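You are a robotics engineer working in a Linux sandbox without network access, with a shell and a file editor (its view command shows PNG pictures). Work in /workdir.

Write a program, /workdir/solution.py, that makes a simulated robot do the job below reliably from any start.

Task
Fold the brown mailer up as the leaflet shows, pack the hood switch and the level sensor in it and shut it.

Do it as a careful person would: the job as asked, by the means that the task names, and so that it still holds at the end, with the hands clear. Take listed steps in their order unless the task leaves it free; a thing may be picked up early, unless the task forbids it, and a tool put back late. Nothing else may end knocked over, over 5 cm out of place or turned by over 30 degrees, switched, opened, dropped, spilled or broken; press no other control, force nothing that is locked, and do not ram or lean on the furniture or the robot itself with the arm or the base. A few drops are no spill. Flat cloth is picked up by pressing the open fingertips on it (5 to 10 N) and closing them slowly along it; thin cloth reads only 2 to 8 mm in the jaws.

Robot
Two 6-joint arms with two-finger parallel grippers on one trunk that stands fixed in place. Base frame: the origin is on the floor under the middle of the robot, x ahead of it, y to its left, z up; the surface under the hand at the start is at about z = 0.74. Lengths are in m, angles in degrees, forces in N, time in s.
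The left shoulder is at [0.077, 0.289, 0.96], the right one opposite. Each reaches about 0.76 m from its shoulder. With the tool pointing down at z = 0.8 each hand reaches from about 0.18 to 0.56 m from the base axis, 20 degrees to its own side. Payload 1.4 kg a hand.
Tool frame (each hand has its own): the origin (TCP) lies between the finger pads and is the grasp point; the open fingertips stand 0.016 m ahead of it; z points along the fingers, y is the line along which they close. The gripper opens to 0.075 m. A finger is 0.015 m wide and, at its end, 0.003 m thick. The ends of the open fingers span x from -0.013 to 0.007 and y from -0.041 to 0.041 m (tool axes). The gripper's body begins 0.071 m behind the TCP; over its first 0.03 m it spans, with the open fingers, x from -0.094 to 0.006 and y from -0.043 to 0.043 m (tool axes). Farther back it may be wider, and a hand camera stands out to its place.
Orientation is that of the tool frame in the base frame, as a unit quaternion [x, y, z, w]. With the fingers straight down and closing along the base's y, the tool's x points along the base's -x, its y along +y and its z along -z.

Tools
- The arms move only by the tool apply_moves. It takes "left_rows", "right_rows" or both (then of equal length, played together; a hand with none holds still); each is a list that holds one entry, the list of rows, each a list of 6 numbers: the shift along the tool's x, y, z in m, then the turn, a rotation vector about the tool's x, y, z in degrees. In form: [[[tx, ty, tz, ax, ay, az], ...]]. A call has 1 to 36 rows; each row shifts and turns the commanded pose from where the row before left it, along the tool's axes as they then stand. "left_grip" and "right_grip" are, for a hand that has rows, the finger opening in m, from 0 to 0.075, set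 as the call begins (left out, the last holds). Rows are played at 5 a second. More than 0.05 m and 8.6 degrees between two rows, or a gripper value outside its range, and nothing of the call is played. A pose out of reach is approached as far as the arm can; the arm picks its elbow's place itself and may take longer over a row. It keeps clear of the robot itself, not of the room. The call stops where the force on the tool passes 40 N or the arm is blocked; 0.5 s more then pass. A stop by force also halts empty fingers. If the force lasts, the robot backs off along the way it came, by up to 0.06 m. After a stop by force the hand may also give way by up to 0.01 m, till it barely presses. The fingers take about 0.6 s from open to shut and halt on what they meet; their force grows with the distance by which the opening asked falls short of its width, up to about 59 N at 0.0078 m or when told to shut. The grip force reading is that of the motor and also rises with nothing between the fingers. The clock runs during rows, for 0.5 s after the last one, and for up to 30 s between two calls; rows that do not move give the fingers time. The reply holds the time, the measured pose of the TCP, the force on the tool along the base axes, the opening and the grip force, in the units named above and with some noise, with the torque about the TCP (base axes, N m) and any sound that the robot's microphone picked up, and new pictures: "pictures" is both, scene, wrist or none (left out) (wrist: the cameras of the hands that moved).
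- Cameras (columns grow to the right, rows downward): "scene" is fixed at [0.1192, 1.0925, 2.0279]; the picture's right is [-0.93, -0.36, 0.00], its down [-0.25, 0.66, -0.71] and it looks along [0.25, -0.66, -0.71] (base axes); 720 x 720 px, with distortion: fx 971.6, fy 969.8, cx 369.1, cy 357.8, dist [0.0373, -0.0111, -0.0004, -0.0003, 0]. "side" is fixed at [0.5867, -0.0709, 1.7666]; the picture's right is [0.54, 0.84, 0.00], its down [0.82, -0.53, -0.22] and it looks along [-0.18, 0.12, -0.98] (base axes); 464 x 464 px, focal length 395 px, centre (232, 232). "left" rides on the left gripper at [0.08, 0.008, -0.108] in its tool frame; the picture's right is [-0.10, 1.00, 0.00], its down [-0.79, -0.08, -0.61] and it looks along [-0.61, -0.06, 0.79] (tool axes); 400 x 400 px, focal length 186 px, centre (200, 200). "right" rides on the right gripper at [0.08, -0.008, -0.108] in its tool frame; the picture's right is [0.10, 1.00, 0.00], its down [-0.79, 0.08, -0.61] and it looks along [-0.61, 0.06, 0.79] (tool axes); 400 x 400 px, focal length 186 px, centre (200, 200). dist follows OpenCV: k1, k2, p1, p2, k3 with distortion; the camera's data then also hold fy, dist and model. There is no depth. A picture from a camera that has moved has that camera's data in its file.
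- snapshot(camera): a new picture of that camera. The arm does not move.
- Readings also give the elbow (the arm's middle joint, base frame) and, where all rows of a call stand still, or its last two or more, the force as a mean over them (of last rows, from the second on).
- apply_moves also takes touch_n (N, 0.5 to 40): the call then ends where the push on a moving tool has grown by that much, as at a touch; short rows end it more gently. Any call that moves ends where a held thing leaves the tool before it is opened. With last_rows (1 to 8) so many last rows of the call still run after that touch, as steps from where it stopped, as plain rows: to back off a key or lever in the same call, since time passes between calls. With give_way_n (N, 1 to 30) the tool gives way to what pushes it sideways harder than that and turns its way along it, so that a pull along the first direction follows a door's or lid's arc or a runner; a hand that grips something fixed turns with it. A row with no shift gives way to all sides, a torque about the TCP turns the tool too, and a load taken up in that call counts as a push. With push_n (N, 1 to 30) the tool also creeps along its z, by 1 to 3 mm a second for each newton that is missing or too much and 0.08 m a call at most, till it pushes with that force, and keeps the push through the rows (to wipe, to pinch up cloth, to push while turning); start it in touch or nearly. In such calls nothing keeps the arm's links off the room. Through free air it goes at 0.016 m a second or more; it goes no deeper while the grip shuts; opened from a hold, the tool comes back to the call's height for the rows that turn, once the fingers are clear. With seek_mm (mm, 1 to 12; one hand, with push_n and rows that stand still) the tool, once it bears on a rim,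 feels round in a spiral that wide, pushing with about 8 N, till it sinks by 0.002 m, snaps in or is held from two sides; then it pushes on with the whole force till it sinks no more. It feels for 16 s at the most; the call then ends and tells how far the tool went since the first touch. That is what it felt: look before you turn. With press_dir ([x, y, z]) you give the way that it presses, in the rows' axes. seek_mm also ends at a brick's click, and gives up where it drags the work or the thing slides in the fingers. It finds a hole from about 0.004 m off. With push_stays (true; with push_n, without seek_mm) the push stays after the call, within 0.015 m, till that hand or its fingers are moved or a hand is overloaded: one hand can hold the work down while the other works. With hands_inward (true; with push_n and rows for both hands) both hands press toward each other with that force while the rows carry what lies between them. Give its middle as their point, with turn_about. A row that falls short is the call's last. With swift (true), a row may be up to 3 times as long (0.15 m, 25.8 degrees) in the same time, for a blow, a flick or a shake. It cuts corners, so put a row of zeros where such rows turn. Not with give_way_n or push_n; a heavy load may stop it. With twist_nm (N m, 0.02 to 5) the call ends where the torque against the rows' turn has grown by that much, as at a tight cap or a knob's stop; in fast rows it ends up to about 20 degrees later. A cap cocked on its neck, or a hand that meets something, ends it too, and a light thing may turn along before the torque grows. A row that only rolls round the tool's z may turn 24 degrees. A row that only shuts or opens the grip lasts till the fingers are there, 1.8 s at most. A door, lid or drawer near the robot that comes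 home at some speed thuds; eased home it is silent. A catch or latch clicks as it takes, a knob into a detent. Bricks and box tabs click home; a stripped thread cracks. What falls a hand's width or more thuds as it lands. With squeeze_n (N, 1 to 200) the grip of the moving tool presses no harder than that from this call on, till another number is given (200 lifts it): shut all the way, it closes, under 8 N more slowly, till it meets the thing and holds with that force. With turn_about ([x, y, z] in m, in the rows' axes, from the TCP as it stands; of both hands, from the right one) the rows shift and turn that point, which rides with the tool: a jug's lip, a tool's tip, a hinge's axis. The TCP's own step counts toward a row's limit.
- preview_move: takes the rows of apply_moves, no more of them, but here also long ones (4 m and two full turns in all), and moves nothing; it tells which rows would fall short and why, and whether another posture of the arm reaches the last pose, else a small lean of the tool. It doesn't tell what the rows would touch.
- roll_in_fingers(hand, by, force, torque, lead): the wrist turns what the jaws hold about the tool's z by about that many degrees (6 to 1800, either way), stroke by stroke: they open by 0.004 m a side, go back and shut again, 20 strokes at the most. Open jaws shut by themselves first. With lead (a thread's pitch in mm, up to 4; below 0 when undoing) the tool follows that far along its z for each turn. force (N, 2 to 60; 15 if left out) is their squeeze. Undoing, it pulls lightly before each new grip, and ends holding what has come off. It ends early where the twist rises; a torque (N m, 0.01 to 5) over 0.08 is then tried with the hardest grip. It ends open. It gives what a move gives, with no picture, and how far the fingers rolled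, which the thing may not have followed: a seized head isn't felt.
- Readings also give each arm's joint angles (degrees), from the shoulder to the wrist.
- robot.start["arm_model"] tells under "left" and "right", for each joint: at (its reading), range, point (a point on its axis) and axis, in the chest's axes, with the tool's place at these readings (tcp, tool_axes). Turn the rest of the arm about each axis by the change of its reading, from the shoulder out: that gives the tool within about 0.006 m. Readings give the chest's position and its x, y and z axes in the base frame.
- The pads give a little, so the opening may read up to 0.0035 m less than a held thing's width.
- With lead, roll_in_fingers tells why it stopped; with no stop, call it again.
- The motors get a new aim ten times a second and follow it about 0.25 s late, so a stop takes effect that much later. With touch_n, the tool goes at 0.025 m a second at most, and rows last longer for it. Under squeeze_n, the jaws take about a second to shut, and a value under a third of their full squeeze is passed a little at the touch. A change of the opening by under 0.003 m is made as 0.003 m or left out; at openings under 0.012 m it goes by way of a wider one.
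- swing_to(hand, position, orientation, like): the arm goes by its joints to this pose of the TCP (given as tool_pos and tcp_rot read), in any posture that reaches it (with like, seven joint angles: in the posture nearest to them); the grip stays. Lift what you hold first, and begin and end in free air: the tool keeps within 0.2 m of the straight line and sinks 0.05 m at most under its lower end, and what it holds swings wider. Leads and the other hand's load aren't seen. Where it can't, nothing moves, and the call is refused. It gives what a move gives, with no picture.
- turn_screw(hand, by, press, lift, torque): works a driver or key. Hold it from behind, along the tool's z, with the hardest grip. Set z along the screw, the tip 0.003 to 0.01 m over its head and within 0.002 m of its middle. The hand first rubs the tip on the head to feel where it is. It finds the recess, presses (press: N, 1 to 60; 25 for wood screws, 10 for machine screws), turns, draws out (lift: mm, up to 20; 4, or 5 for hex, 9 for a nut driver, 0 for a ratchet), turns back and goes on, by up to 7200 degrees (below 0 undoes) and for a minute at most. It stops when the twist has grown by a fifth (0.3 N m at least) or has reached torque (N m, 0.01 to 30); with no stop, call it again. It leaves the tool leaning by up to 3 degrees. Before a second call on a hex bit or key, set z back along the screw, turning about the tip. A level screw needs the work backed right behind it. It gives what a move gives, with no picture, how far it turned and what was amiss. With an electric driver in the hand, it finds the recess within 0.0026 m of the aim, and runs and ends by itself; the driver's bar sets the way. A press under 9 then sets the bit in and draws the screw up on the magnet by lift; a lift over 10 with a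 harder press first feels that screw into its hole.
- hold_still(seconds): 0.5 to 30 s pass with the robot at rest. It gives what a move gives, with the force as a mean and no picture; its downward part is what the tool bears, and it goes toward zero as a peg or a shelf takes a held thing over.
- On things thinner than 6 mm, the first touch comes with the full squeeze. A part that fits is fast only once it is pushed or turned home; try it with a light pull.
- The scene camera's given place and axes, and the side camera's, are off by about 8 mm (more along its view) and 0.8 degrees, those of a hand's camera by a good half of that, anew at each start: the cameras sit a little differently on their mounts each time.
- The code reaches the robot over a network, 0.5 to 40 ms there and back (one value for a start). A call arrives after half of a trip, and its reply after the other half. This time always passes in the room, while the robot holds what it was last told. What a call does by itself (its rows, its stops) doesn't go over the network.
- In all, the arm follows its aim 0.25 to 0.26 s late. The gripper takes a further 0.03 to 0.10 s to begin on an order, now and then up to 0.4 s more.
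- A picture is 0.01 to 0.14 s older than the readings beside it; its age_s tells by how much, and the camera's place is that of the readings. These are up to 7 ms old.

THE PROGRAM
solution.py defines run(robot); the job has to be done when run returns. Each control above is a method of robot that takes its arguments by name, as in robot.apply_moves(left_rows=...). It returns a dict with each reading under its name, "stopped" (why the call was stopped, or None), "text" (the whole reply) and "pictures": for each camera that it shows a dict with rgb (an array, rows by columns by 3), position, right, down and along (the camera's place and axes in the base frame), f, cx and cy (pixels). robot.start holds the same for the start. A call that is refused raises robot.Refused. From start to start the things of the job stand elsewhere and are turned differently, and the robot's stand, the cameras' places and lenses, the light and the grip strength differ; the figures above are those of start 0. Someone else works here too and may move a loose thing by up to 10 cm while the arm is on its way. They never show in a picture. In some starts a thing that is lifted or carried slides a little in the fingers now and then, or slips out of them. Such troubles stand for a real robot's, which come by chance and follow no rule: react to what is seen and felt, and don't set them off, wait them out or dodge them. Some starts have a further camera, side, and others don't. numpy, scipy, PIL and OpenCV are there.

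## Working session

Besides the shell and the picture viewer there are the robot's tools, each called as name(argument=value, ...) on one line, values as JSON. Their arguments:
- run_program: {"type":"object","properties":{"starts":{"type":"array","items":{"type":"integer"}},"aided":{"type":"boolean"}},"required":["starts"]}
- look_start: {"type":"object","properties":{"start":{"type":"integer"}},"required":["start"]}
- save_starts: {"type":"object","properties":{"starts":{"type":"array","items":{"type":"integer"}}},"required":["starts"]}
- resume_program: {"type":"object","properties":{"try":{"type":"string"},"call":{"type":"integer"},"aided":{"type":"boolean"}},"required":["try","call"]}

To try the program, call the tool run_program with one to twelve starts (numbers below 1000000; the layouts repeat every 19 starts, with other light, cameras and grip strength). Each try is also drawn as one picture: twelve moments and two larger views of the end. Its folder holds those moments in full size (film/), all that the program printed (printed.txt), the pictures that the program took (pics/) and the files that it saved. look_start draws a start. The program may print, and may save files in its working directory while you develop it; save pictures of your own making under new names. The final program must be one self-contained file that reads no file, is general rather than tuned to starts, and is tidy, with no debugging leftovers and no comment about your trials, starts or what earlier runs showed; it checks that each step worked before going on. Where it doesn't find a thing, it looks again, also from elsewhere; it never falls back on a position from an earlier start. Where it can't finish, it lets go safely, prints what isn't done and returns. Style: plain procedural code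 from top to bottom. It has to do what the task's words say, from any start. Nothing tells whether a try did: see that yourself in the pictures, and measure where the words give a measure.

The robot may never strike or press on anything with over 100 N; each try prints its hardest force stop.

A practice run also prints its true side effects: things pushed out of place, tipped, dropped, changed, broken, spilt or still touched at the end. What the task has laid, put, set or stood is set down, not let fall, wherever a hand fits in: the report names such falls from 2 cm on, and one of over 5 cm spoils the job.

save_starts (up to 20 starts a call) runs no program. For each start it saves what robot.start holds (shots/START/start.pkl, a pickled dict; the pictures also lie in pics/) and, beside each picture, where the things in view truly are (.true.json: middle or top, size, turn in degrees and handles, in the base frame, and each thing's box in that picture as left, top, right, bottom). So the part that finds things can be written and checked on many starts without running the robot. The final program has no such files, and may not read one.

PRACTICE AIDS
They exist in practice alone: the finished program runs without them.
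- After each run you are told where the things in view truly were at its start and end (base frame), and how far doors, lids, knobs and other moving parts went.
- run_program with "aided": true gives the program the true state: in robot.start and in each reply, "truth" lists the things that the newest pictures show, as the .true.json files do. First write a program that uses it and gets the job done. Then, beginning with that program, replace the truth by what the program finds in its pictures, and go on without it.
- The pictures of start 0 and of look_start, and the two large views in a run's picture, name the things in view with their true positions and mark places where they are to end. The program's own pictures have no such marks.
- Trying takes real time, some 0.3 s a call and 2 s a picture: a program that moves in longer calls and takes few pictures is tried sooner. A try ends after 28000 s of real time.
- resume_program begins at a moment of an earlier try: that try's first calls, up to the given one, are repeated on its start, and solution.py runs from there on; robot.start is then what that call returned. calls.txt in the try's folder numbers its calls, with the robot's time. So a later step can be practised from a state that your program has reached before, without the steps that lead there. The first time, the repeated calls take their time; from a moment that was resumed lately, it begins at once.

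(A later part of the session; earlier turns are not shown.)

View /workdir/my/a.png

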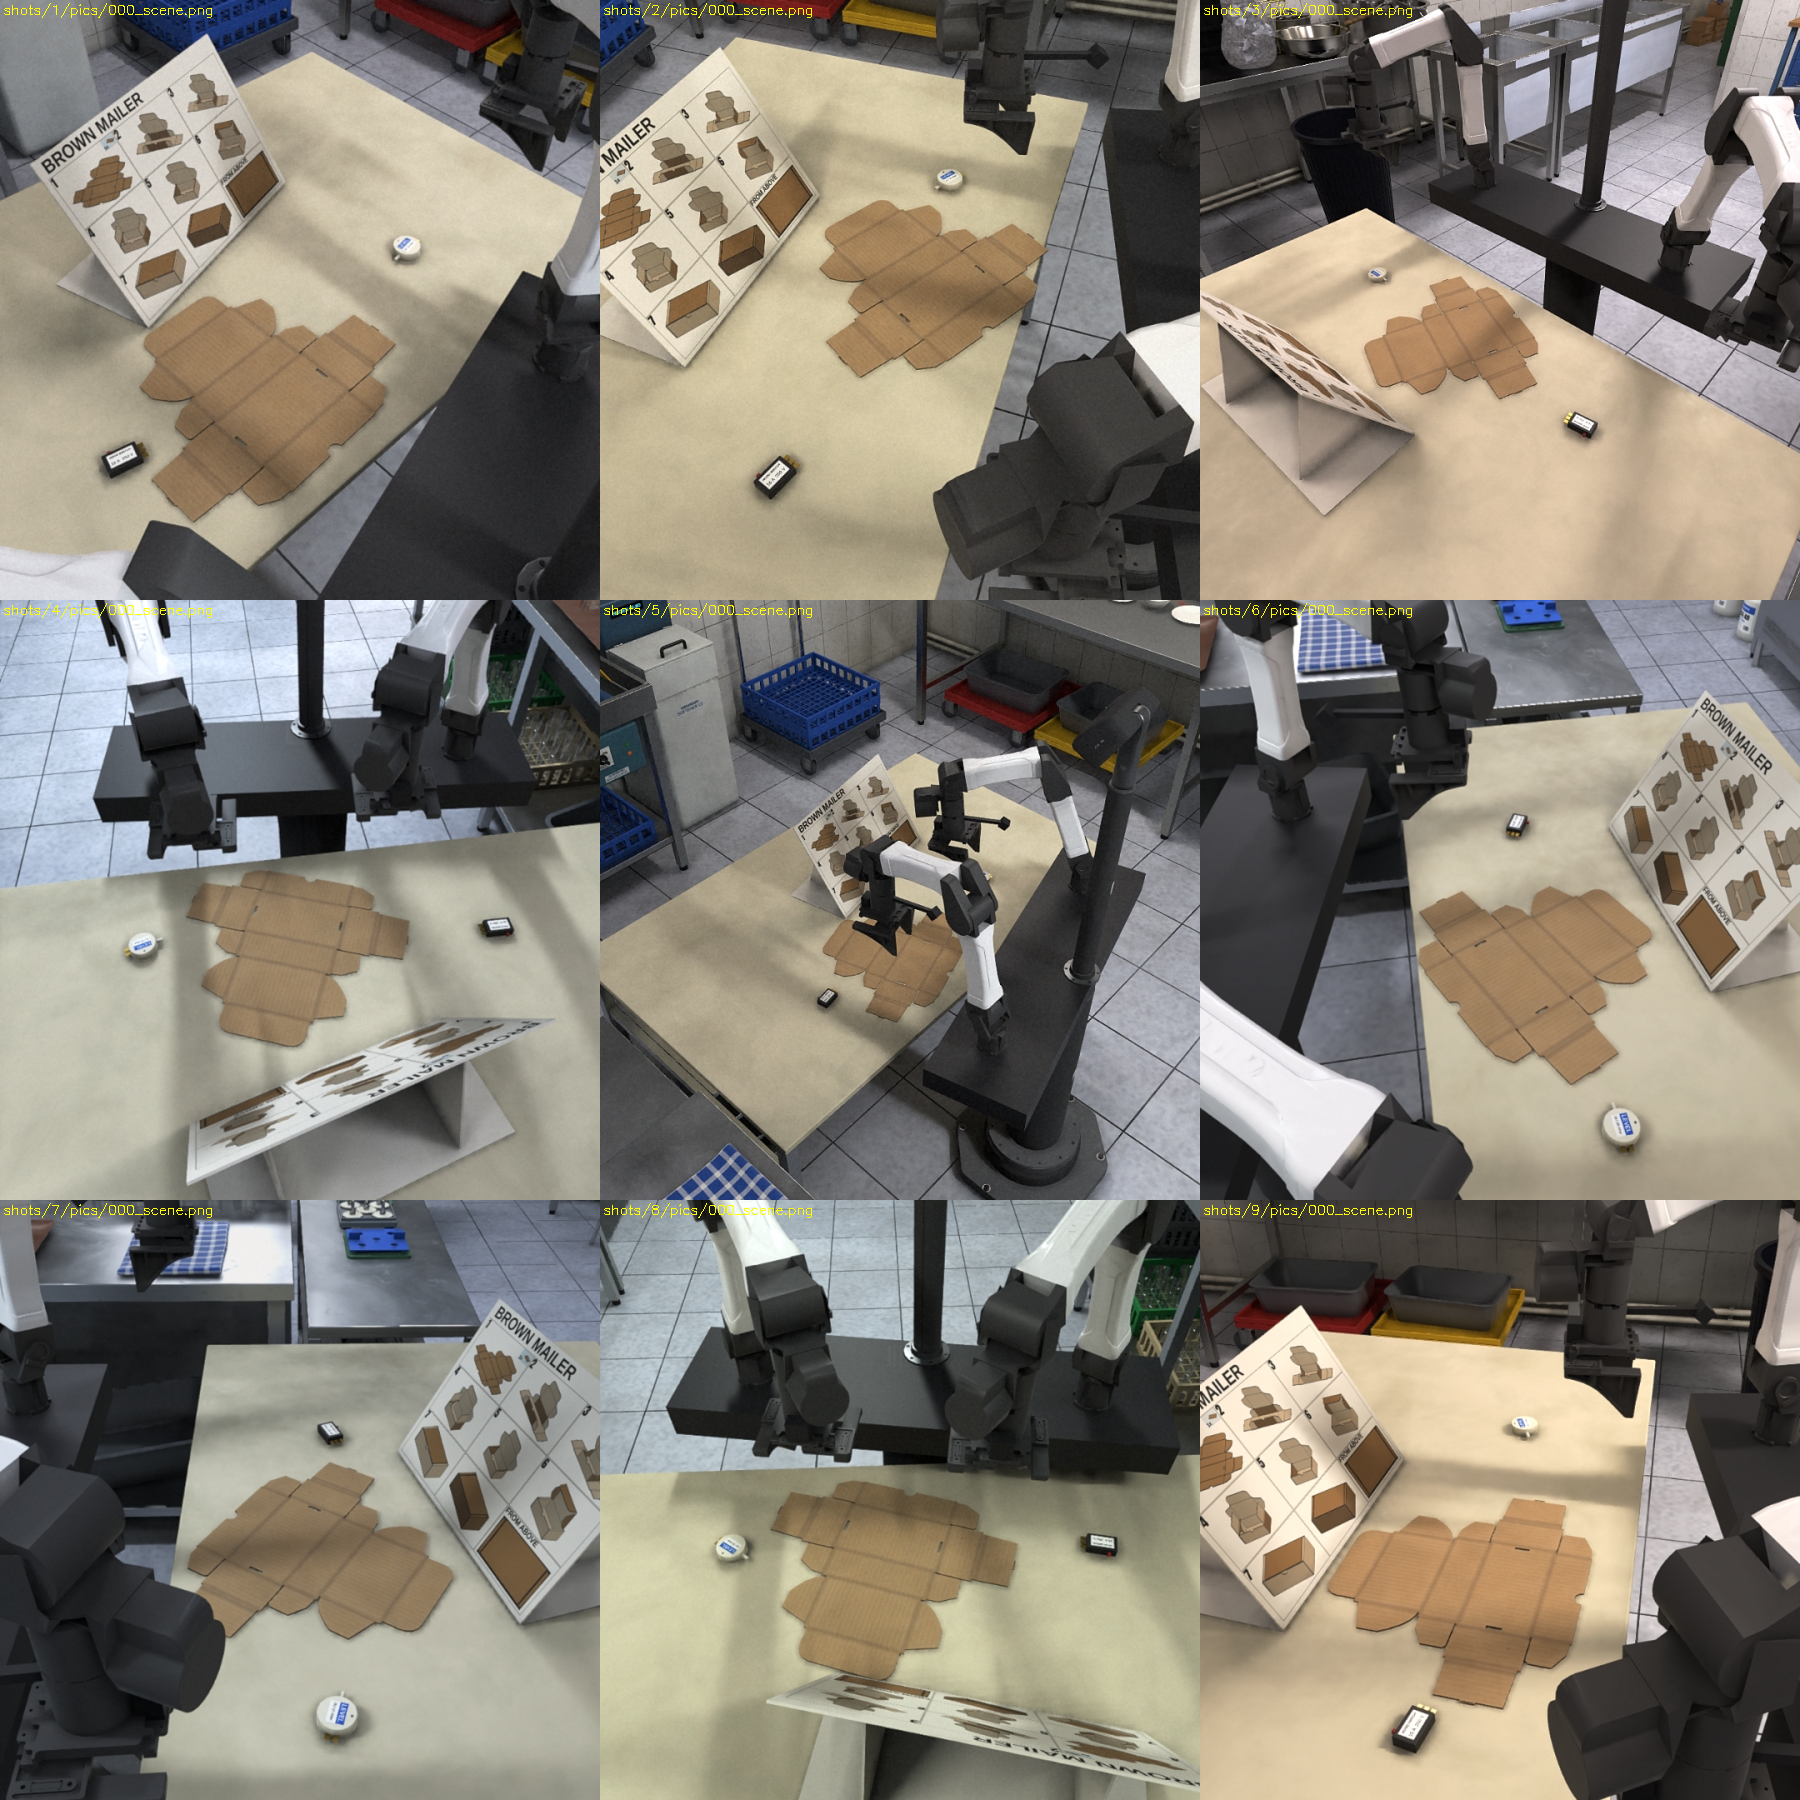

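View /workdir/my/b.png

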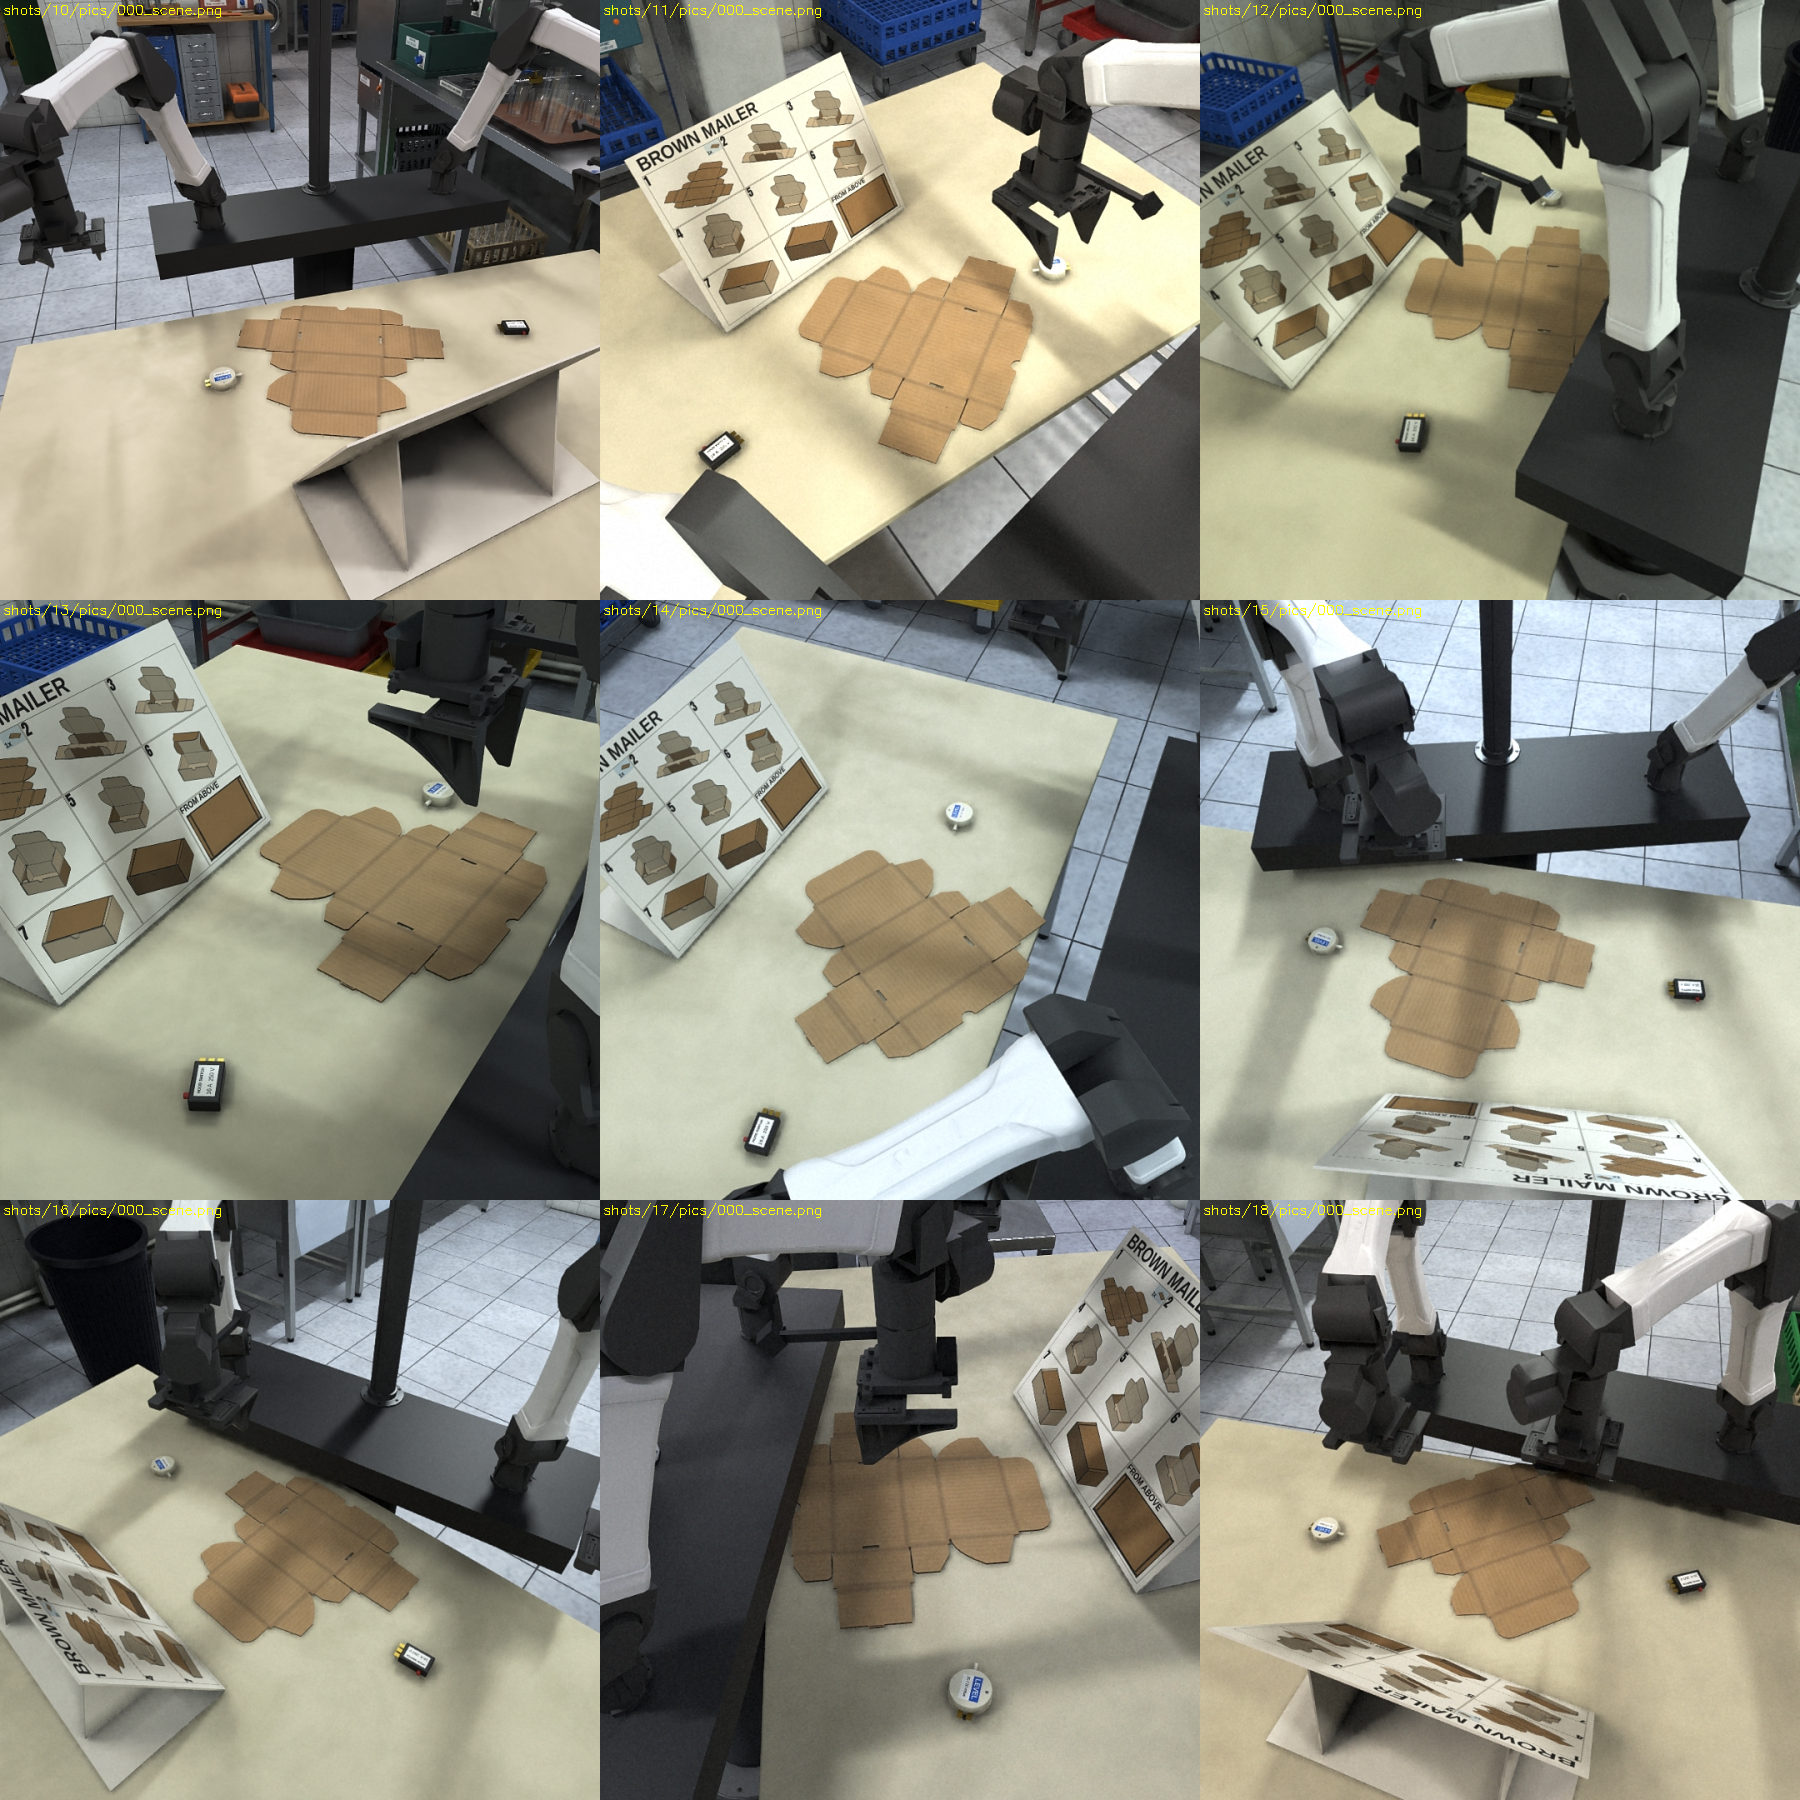

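```bash
cd /workdir; cat > my/cam.py <<'E'
import numpy as np, cv2, pickle, json, glob
def proj(p,P):
    P=np.asarray(P,float); d=P-np.asarray(p['position'])
    z=d@np.asarray(p['along']); x=d@np.asarray(p['right'])/z; y=d@np.asarray(p['down'])/z
    if 'dist' in p and p['dist'] is not None:
        k1,k2,p1,p2,k3=p['dist']; r=x*x+y*y; s=1+k1*r+k2*r*r+k3*r**3
        x,y=x*s+2*p1*x*y+p2*(r+2*x*x), y*s+p1*(r+2*y*y)+2*p2*x*y
    return np.stack([p['f']*x+p['cx'],p.get('fy',p['f'])*y+p['cy']],-1)
def truth(s):
    T={}
    for f in glob.glob(f'/workdir/shots/{s}/pics/*.true.json'):
        for t in json.load(open(f))['things']: T[t['name']]=t
    return T
def start(s): return pickle.load(open(f'/workdir/shots/{s}/start.pkl','rb'))
def rect(p,c,yaw,ur,vr,res,z=0.743):
    # u: to lid, v: left ; picture up = u, picture left = v
    a=np.radians(yaw+90); U=np.array([np.cos(a),np.sin(a),0]); V=np.array([-np.sin(a),np.cos(a),0])
    us=np.arange(ur[1],ur[0],-res); vs=np.arange(vr[1],vr[0],-res)
    P=np.array([c[0],c[1],z])+us[:,None,None]*U+vs[None,:,None]*V
    q=proj(p,P).astype(np.float32)
    return cv2.remap(p['rgb'],q[...,0]-.5,q[...,1]-.5,cv2.INTER_CUBIC)
E
python3 -c "
import sys; sys.path.insert(0,'my')
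from cam import *
im=cv2.imread('shots/11/pics/000_scene.png')
src=np.float32([[30,190],[285,62],[362,240],[150,398]]); 
H=cv2.getPerspectiveTransform(src,np.float32([[0,0],[1400,0],[1400,1100],[0,1100]]))
cv2.imwrite('my/a.png',cv2.warpPerspective(im,H,(1400,1100),flags=cv2.INTER_CUBIC))
d=start(9);T=truth(9);m=T['brown mailer']
r=rect(d['pictures']['scene'],m['centre'],m['yaw'],(-.14,.28),(-.23,.23),0.0003)
cv2.imwrite('my/b.png',r[...,::-1])
"

```

```text
(no output)
```

View /workdir/my/a.png

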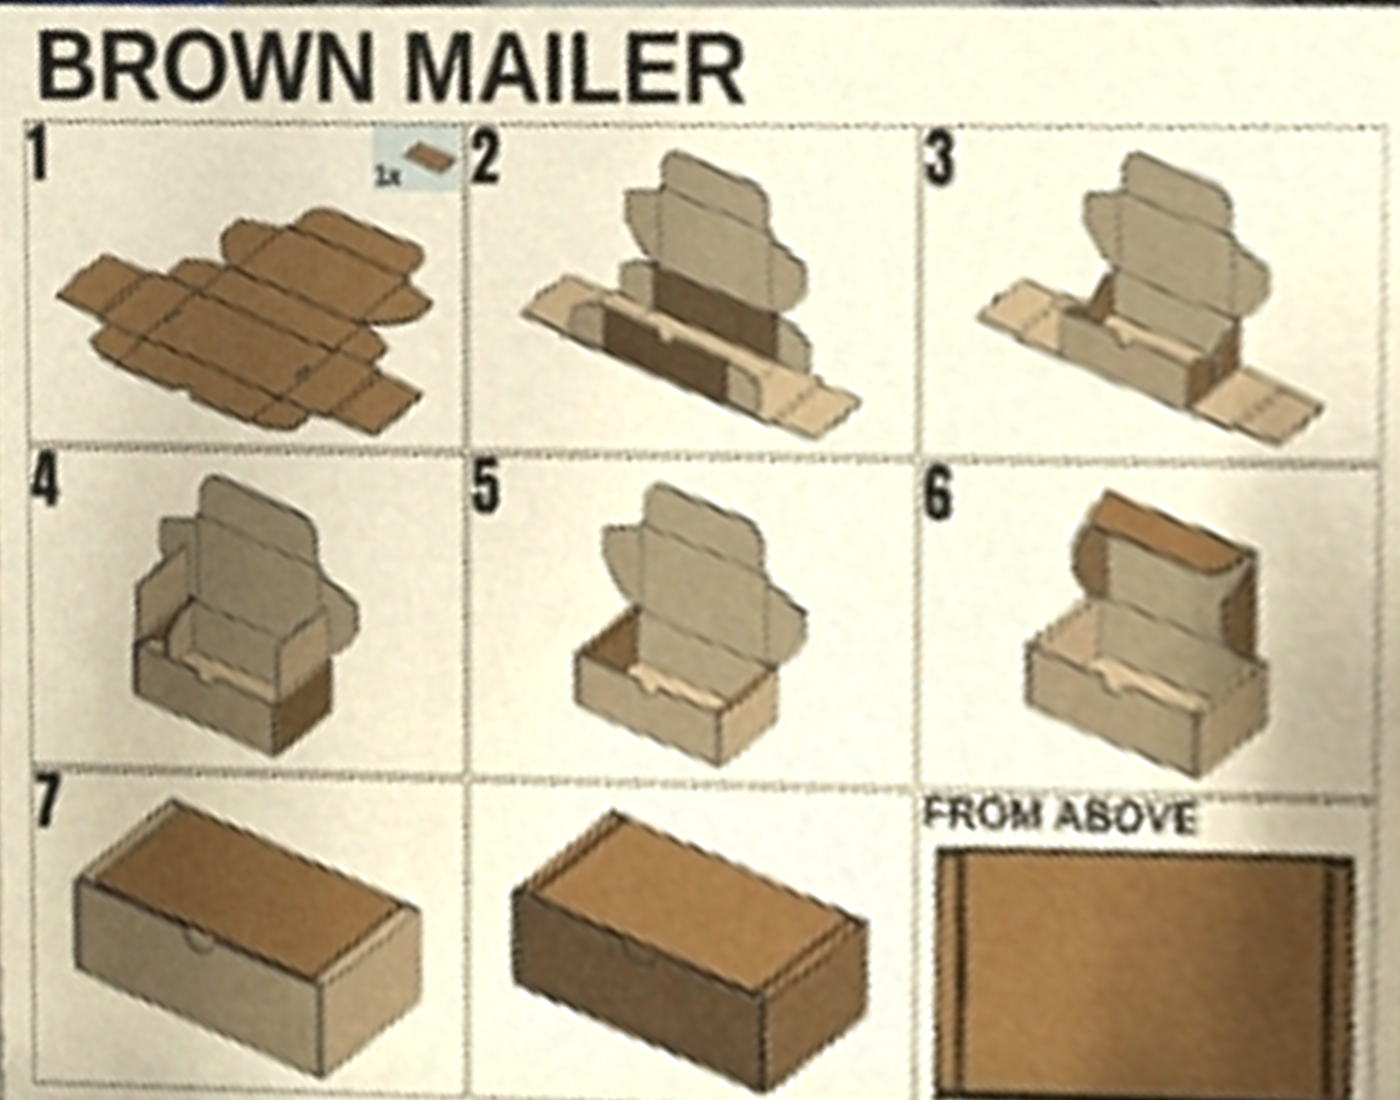

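View /workdir/my/b.png

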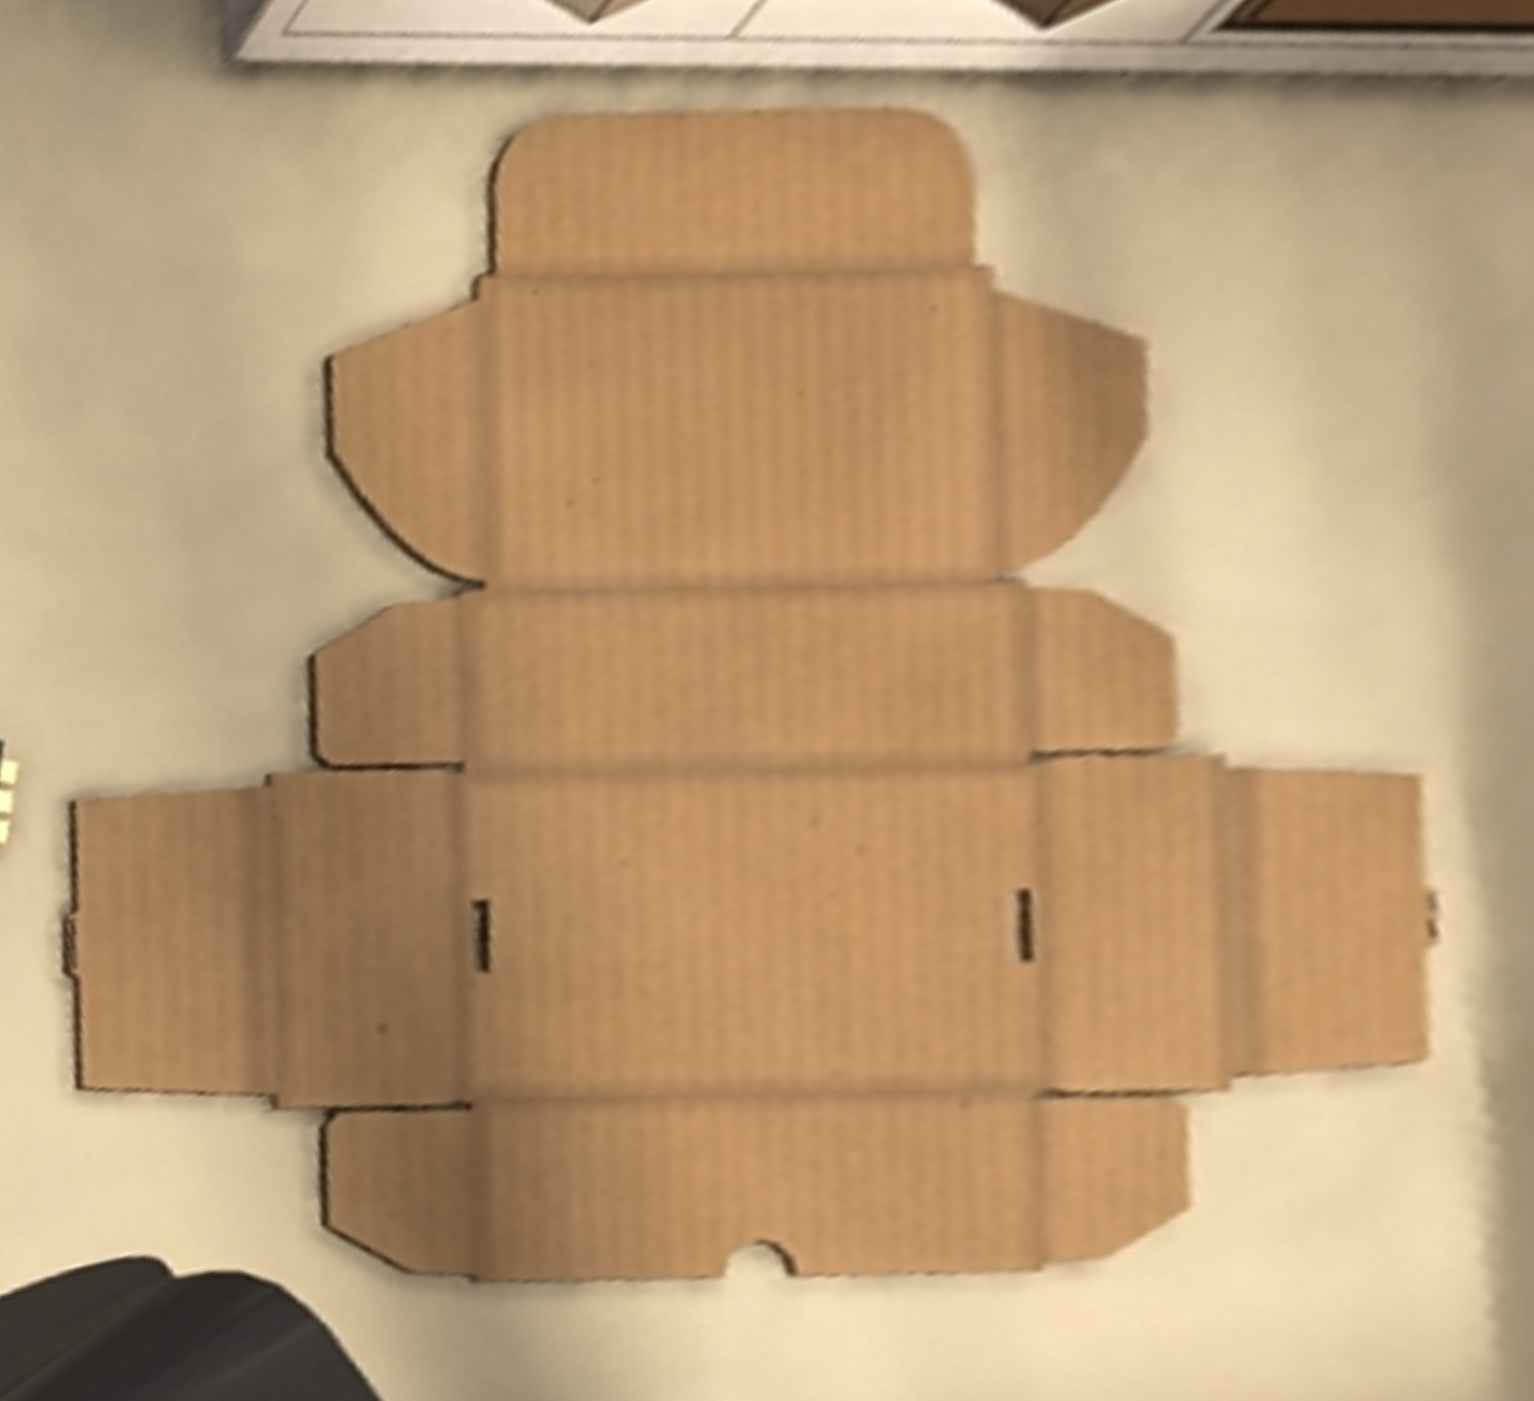

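```bash
cd /workdir; cat > solution.py <<'E'
import numpy as np, time, os
def run(robot):
    print(os.getcwd())
    print(list(robot.start.keys()))
    for t in robot.start.get('truth',[]): print(t)
    t=time.time()
    r=robot.apply_moves(left_rows=[[[0,0.02,0,0,0,0]]*8], right_rows=[[[0,-0.02,0,0,0,0]]*8], pictures='both')
    print(time.time()-t)
    print(r['text']); print(list(r.keys())); print(list(r['pictures']))
    for t in r.get('truth',[]): print(t)
    t=time.time()
    r=robot.hold_still(seconds=1); print(r['text']); print(time.time()-t)
    t=time.time()
    r=robot.snapshot(camera='left'); print(r['text']); print(time.time()-t, list(r.keys()))
    r=robot.preview_move(left_rows=[[[-0.4,0.0,0,0,0,0]]]); print(r)
E
```

```text
(no output)
```

run_program(starts=[0], aided=true)

```text
start 0: the program ran to its end; ended at 4 s after 4 calls; force stops 0; side effects: none; picture: runs/002_start0/film.png
truly, at the start (base frame, m): brown mailer middle [0.441, -0.029, 0.741], turned -88.0 degrees; hood switch middle [0.491, 0.303, 0.748], turned -63.0 degrees; brown mailer inside top [0.445, -0.029, 0.743], turned -88.0 degrees; level sensor middle [0.547, -0.329, 0.748], turned -83.0 degrees; brown mailer left front ear middle [0.363, 0.074, 0.741], turned to -0.0 degrees (shut 90.0, open 0.0); brown mailer right front ear middle [0.37, -0.138, 0.741], turned to -0.0 degrees (shut 90.0, open 0.0); brown mailer left outer wall middle [0.438, 0.087, 0.741], turned to -0.0 degrees (shut 90.0, open 0.0); brown mailer front wall middle [0.365, -0.032, 0.741], turned to 0.0 degrees (shut 90.0, open 0.0); brown mailer left wall top middle [0.437, 0.118, 0.741], turned to -0.0 degrees (shut 90.0, open 0.0); brown mailer left inner wall middle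 [0.436, 0.148, 0.741], turned to -0.0 degrees (shut 90.0, open 0.0); brown mailer right outer wall middle [0.445, -0.145, 0.741], turned to -0.0 degrees (shut 90.0, open 0.0); brown mailer right wall top middle [0.446, -0.176, 0.741], turned to -0.0 degrees (shut 90.0, open 0.0); brown mailer right inner wall middle [0.447, -0.206, 0.741], turned to -0.0 degrees (shut 90.0, open 0.0); brown mailer left back ear middle [0.513, 0.079, 0.741], turned to 0.0 degrees (shut 90.0, open 0.0); brown mailer right back ear middle [0.52, -0.133, 0.741], turned to 0.0 degrees (shut 90.0, open 0.0); brown mailer back wall middle [0.518, -0.027, 0.741], turned to -0.0 degrees (shut 90.0, open 0.0)
truly, at the end (base frame, m): brown mailer middle [0.441, -0.029, 0.741], turned -88.0 degrees; hood switch middle [0.491, 0.303, 0.748], turned -63.0 degrees; brown mailer inside top [0.445, -0.029, 0.743], turned -88.0 degrees; level sensor middle [0.547, -0.329, 0.748], turned -83.0 degrees; brown mailer left inner wall middle [0.436, 0.148, 0.741], turned to -0.0 degrees (shut 90.0, open 0.0); brown mailer right inner wall middle [0.447, -0.206, 0.741], turned to -0.0 degrees (shut 90.0, open 0.0); brown mailer right front ear middle [0.37, -0.138, 0.741], turned to -0.0 degrees (shut 90.0, open 0.0); brown mailer right wall top middle [0.446, -0.176, 0.741], turned to -0.0 degrees (shut 90.0, open 0.0); brown mailer left wall top middle [0.437, 0.118, 0.741], turned to -0.0 degrees (shut 90.0, open 0.0); brown mailer left front ear middle [0.363, 0.074, 0.741], turned to -0.0 degrees (shut 90.0, open 0.0); brown mailer right outer wall middle [0.445, -0.145, 0.741], turned to -0.0 degrees (shut 90.0, open 0.0); brown mailer left outer wall middle [0.438, 0.087, 0.741], turned to -0.0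 degrees (shut 90.0, open 0.0); brown mailer left back ear middle [0.513, 0.079, 0.741], turned to 0.0 degrees (shut 90.0, open 0.0); brown mailer front wall middle [0.365, -0.032, 0.741], turned to 0.0 degrees (shut 90.0, open 0.0); brown mailer right back ear middle [0.52, -0.133, 0.741], turned to 0.0 degrees (shut 90.0, open 0.0); brown mailer left lid wing middle [0.59, 0.073, 0.741], turned to 0.0 degrees (shut 90.0, open 0.0)
truly, parts that move: brown mailer left front ear turns from 90 (shut) to 0 (open) degrees: -0 at the start, -0 to -0 on the way, -0 at the end; brown mailer right front ear turns from 90 (shut) to 0 (open) degrees: -0 at the start, -0 to -0 on the way, -0 at the end; brown mailer left outer wall turns from 90 (shut) to 0 (open) degrees: -0 at the start, -0 to -0 on the way, -0 at the end; brown mailer front wall turns from 90 (shut) to 0 (open) degrees: 0 at the start, 0 to 0 on the way, 0 at the end; brown mailer left wall top turns from 90 (shut) to 0 (open) degrees: -0 at the start, -0 to -0 on the way, -0 at the end; brown mailer left inner wall turns from 90 (shut) to 0 (open) degrees: -0 at the start, -0 to -0 on the way, -0 at the end; brown mailer right outer wall turns from 90 (shut) to 0 (open) degrees: -0 at the start, -0 to -0 on the way, -0 at the end; brown mailer right wall top turns from 90 (shut) to 0 (open) degrees: -0 at the start, -0 to -0 on the way, -0 at the end
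36, 0.148, 0.741], 'handles': [[0.435, 0.167, 0.741]], 'moves': 'turns', 'axis': [1.0, 0.03, 0.0], 'pivot': [0.436, 0.121, 0.741], 'now': -0.0, 'shut_open': [90.0, 0.0]}, {'name': 'brown mailer right inner wall', 'centre': [0.447, -0.206, 0.741], 'handles': [[0.448, -0.225, 0.741]], 'moves': 'turns', 'axis': [-1.0, -0.03, 0.0], 'pivot': [0.446, -0.179, 0.741], 'now': -0.0, 'shut_open': [90.0, 0.0]}, {'name': 'brown mailer right front ear', 'centre': [0.37, -0.138, 0.741], 'handles': [[0.374, -0.153, 0.741]], 'moves': 'turns', 'axis': [-1.0, -0.03, 0.0], 'pivot': [0.367, -0.117, 0.741], 'now': -0.0, 'shut_open': [90.0, 0.0]}, {'name': 'brown mailer right wall top', 'centre': [0.446, -0.176, 0.741], 'moves': 'turns', 'axis': [-1.0, -0.03, 0.0], 'pivot': [0.446, -0.172, 0.741], 'now': -0.0, 'shut_open': [90.0, 0.0]}, {'name': 'brown mailer left wall top', 'centre': [0.437, 0.118, 0.741], 'moves': 'turns', 'axis': [1.0, 0.03, 0.0], 'pivot': [0.437, 0.114, 0.741], 'now': -0.0, 'shut_open': [90.0, 0.0]}, {'name': 'brown mailer left front ear', 'centre': [0.363, 0.074, 0.741], 'handles': [[0.366, 0.09, 0.741]], 'moves': 'turns', 'axis': [1.0, 0.03, 0.0], 'pivot': [0.361, 0.053, 0.741], 'now': -0.0, 'shut_open': [90.0, 0.0]}, {'name': 'brown mailer right outer wall', 'centre': [0.445, -0.145, 0.741], 'moves': 'turns', 'axis': [-1.0, -0.03, 0.0], 'pivot': [0.444, -0.117, 0.741], 'now': -0.0, 'shut_open': [90.0, 0.0]}, {'name': 'brown mailer left outer wall', 'centre': [0.438, 0.087, 0.741], 'moves': 'turns', 'axis': [1.0, 0.03, 0.0], 'pivot': [0.438, 0.059, 0.741], 'now': -0.0, 'shut_open': [90.0, 0.0]}, {'name': 'brown mailer left back ear', 'centre': [0.513, 0.079, 0.741], 'handles': [[0.509, 0.095, 0.741]], 'moves': 'turns', 'axis': [1.0, 0.03, 0.0], 'pivot': [0.516, 0.058, 0.741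], 'now': 0.0, 'shut_open': [90.0, 0.0]}, {'name': 'brown mailer front wall', 'centre': [0.365, -0.032, 0.741], 'moves': 'turns', 'axis': [-0.03, 1.0, 0.0], 'pivot': [0.392, -0.031, 0.741], 'now': 0.0, 'shut_open': [90.0, 0.0]}, {'name': 'brown mailer right back ear', 'centre': [0.52, -0.133, 0.741], 'handles': [[0.517, -0.149, 0.741]], 'moves': 'turns', 'axis': [-1.0, -0.03, 0.0], 'pivot': [0.521, -0.112, 0.741], 'now': 0.0, 'shut_open': [90.0, 0.0]}, {'name': 'brown mailer left lid wing', 'centre': [0.59, 0.073, 0.741], 'handles': [[0.599, 0.091, 0.741]], 'moves': 'turns', 'axis': [1.0, 0.03, 0.0], 'pivot': [0.589, 0.053, 0.741], 'now': 0.0, 'shut_open': [90.0, 0.0]}], 'pictures': {}}
```

```bash
cd /workdir; ls -R runs/002_start0; cut -c1-330 runs/002_start0/printed.txt | grep -v "^{'name"; cat runs/002_start0/calls.txt
```

```text
runs/002_start0:
calls.txt
film
film.png
pics
printed.txt
solution.py

runs/002_start0/film:
00_0s.png
01_0s.png
02_0s.png
03_2s.png
04_2s.png
05_2s.png
06_2s.png
07_2s.png
08_2s.png
09_4s.png
10_4s.png
11_4s.png

runs/002_start0/pics:
000_left.json
000_left.png
000_right.json
000_right.png
000_scene.json
000_scene.png
000_side.json
000_side.png
001_left.json
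001_left.png
001_right.json
001_right.png
001_scene.json
001_scene.png
003_left.json
003_left.png
/workdir/runs/002_start0
['stopped', 'text', 'time_s', 'left_tool_pos', 'left_tcp_rot', 'left_contact_force', 'left_moment', 'left_gripper_width', 'left_gripper_force', 'left_joint angles', 'left_elbow', 'right_tool_pos', 'right_tcp_rot', 'right_contact_force', 'right_moment', 'right_gripper_width', 'right_gripper_force', 'right_joint angles', 'right_el
4.340601205825806
time_s: 2.2
left_tool_pos: [0.3249, 0.2527, 0.9504]
left_tcp_rot: [-0.006, 1.0, 0.009, -0.004]
left_contact_force: [7.9, -2.5, 1.8]
left_moment: [0.09, 0.1, 0.07]
left_gripper_width: 0.075
left_gripper_force: 0.0
left_joint angles: [9.1, 9.8, 0.0, 100.8, 70.1, 90.9, 9.8]
left_elbow: [0.124, 0.2901, 1.22]
right_tool_pos: [0.3073, -0.2886, 0.945]
right_tcp_rot: [0.007, 1.0, 0.005, -0.015]
right_contact_force: [8.6, 2.0, 1.5]
right_moment: [-0.07, 0.16, -0.04]
right_gripper_width: 0.075
right_gripper_force: 0.1
right_joint angles: [1.8, 6.3, 0.0, 106.2, 69.1, 89.4, 2.5]
right_elbow: [0.109, -0.2979, 1.2222]
left joints allow a turn about the tool's z of: [130.0, -110.0]
right joints allow a turn about the tool's z of: [120.0, -120.0]
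chest position: [-0.0001, 0.0001, 0.9599]
chest axes: [[1.0, 0.0, 0.0], [0.0, 1.0, 0.0], [0.0, 0.0, 1.0]]
['stopped', 'text', 'time_s', 'left_tool_pos', 'left_tcp_rot', 'left_contact_force', 'left_moment', 'left_gripper_width', 'left_gripper_force', 'left_joint angles', 'left_elbow', 'right_tool_pos', 'right_tcp_rot', 'right_contact_force', 'right_moment', 'right_gripper_width', 'right_gripper_force', 'right_joint angles', 'right_el
['scene', 'right', 'left']
time_s: 3.7
left_tool_pos: [0.3249, 0.2534, 0.9501]
left_tcp_rot: [0.0, 1.0, 0.009, -0.005]
left_contact_force: [7.2, -2.3, 2.0]
left_mean force: [7.63, -2.54, 2.59]
left_moment: [0.08, 0.1, 0.07]
left_gripper_width: 0.075
left_gripper_force: 0.0
left_joint angles: [9.1, 9.8, 0.0, 100.8, 70.1, 90.9, 9.1]
left_elbow: [0.124, 0.2901, 1.22]
right_tool_pos: [0.3072, -0.2894, 0.9448]
right_tcp_rot: [0.0, 1.0, 0.005, -0.014]
right_contact_force: [7.8, 1.0, 2.4]
right_mean force: [7.65, 1.8, 2.17]
right_moment: [-0.04, 0.13, -0.1]
right_gripper_width: 0.075
right_gripper_force: 0.1
right_joint angles: [1.8, 6.3, 0.0, 106.2, 69.1, 89.4, 1.7]
right_elbow: [0.109, -0.2979, 1.2222]
chest position: [-0.0001, 0.0001, 0.9599]
chest axes: [[1.0, 0.0, 0.0], [0.0, 1.0, 0.0], [0.0, 0.0, 1.0]]
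1.815401315689087
taken
0.4226803779602051 ['stopped', 'text', 'taken', 'truth', 'pictures']
{'stopped': None, 'text': 'left hand would fall short: row 1 (row 1: joint 4 at its end (1 is at the shoulder); short by 0.247 m and 0.0 degrees; no clear posture reaches the last pose from here)', 'left hand would fall short': 'row 1 (row 1: joint 4 at its end (1 is at the shoulder); short by 0.247 m and 0.0 degrees; no clear p
1 2.2 s apply_moves
2 3.7 s hold_still
3 3.8 s snapshot
4 3.8 s preview_move
```

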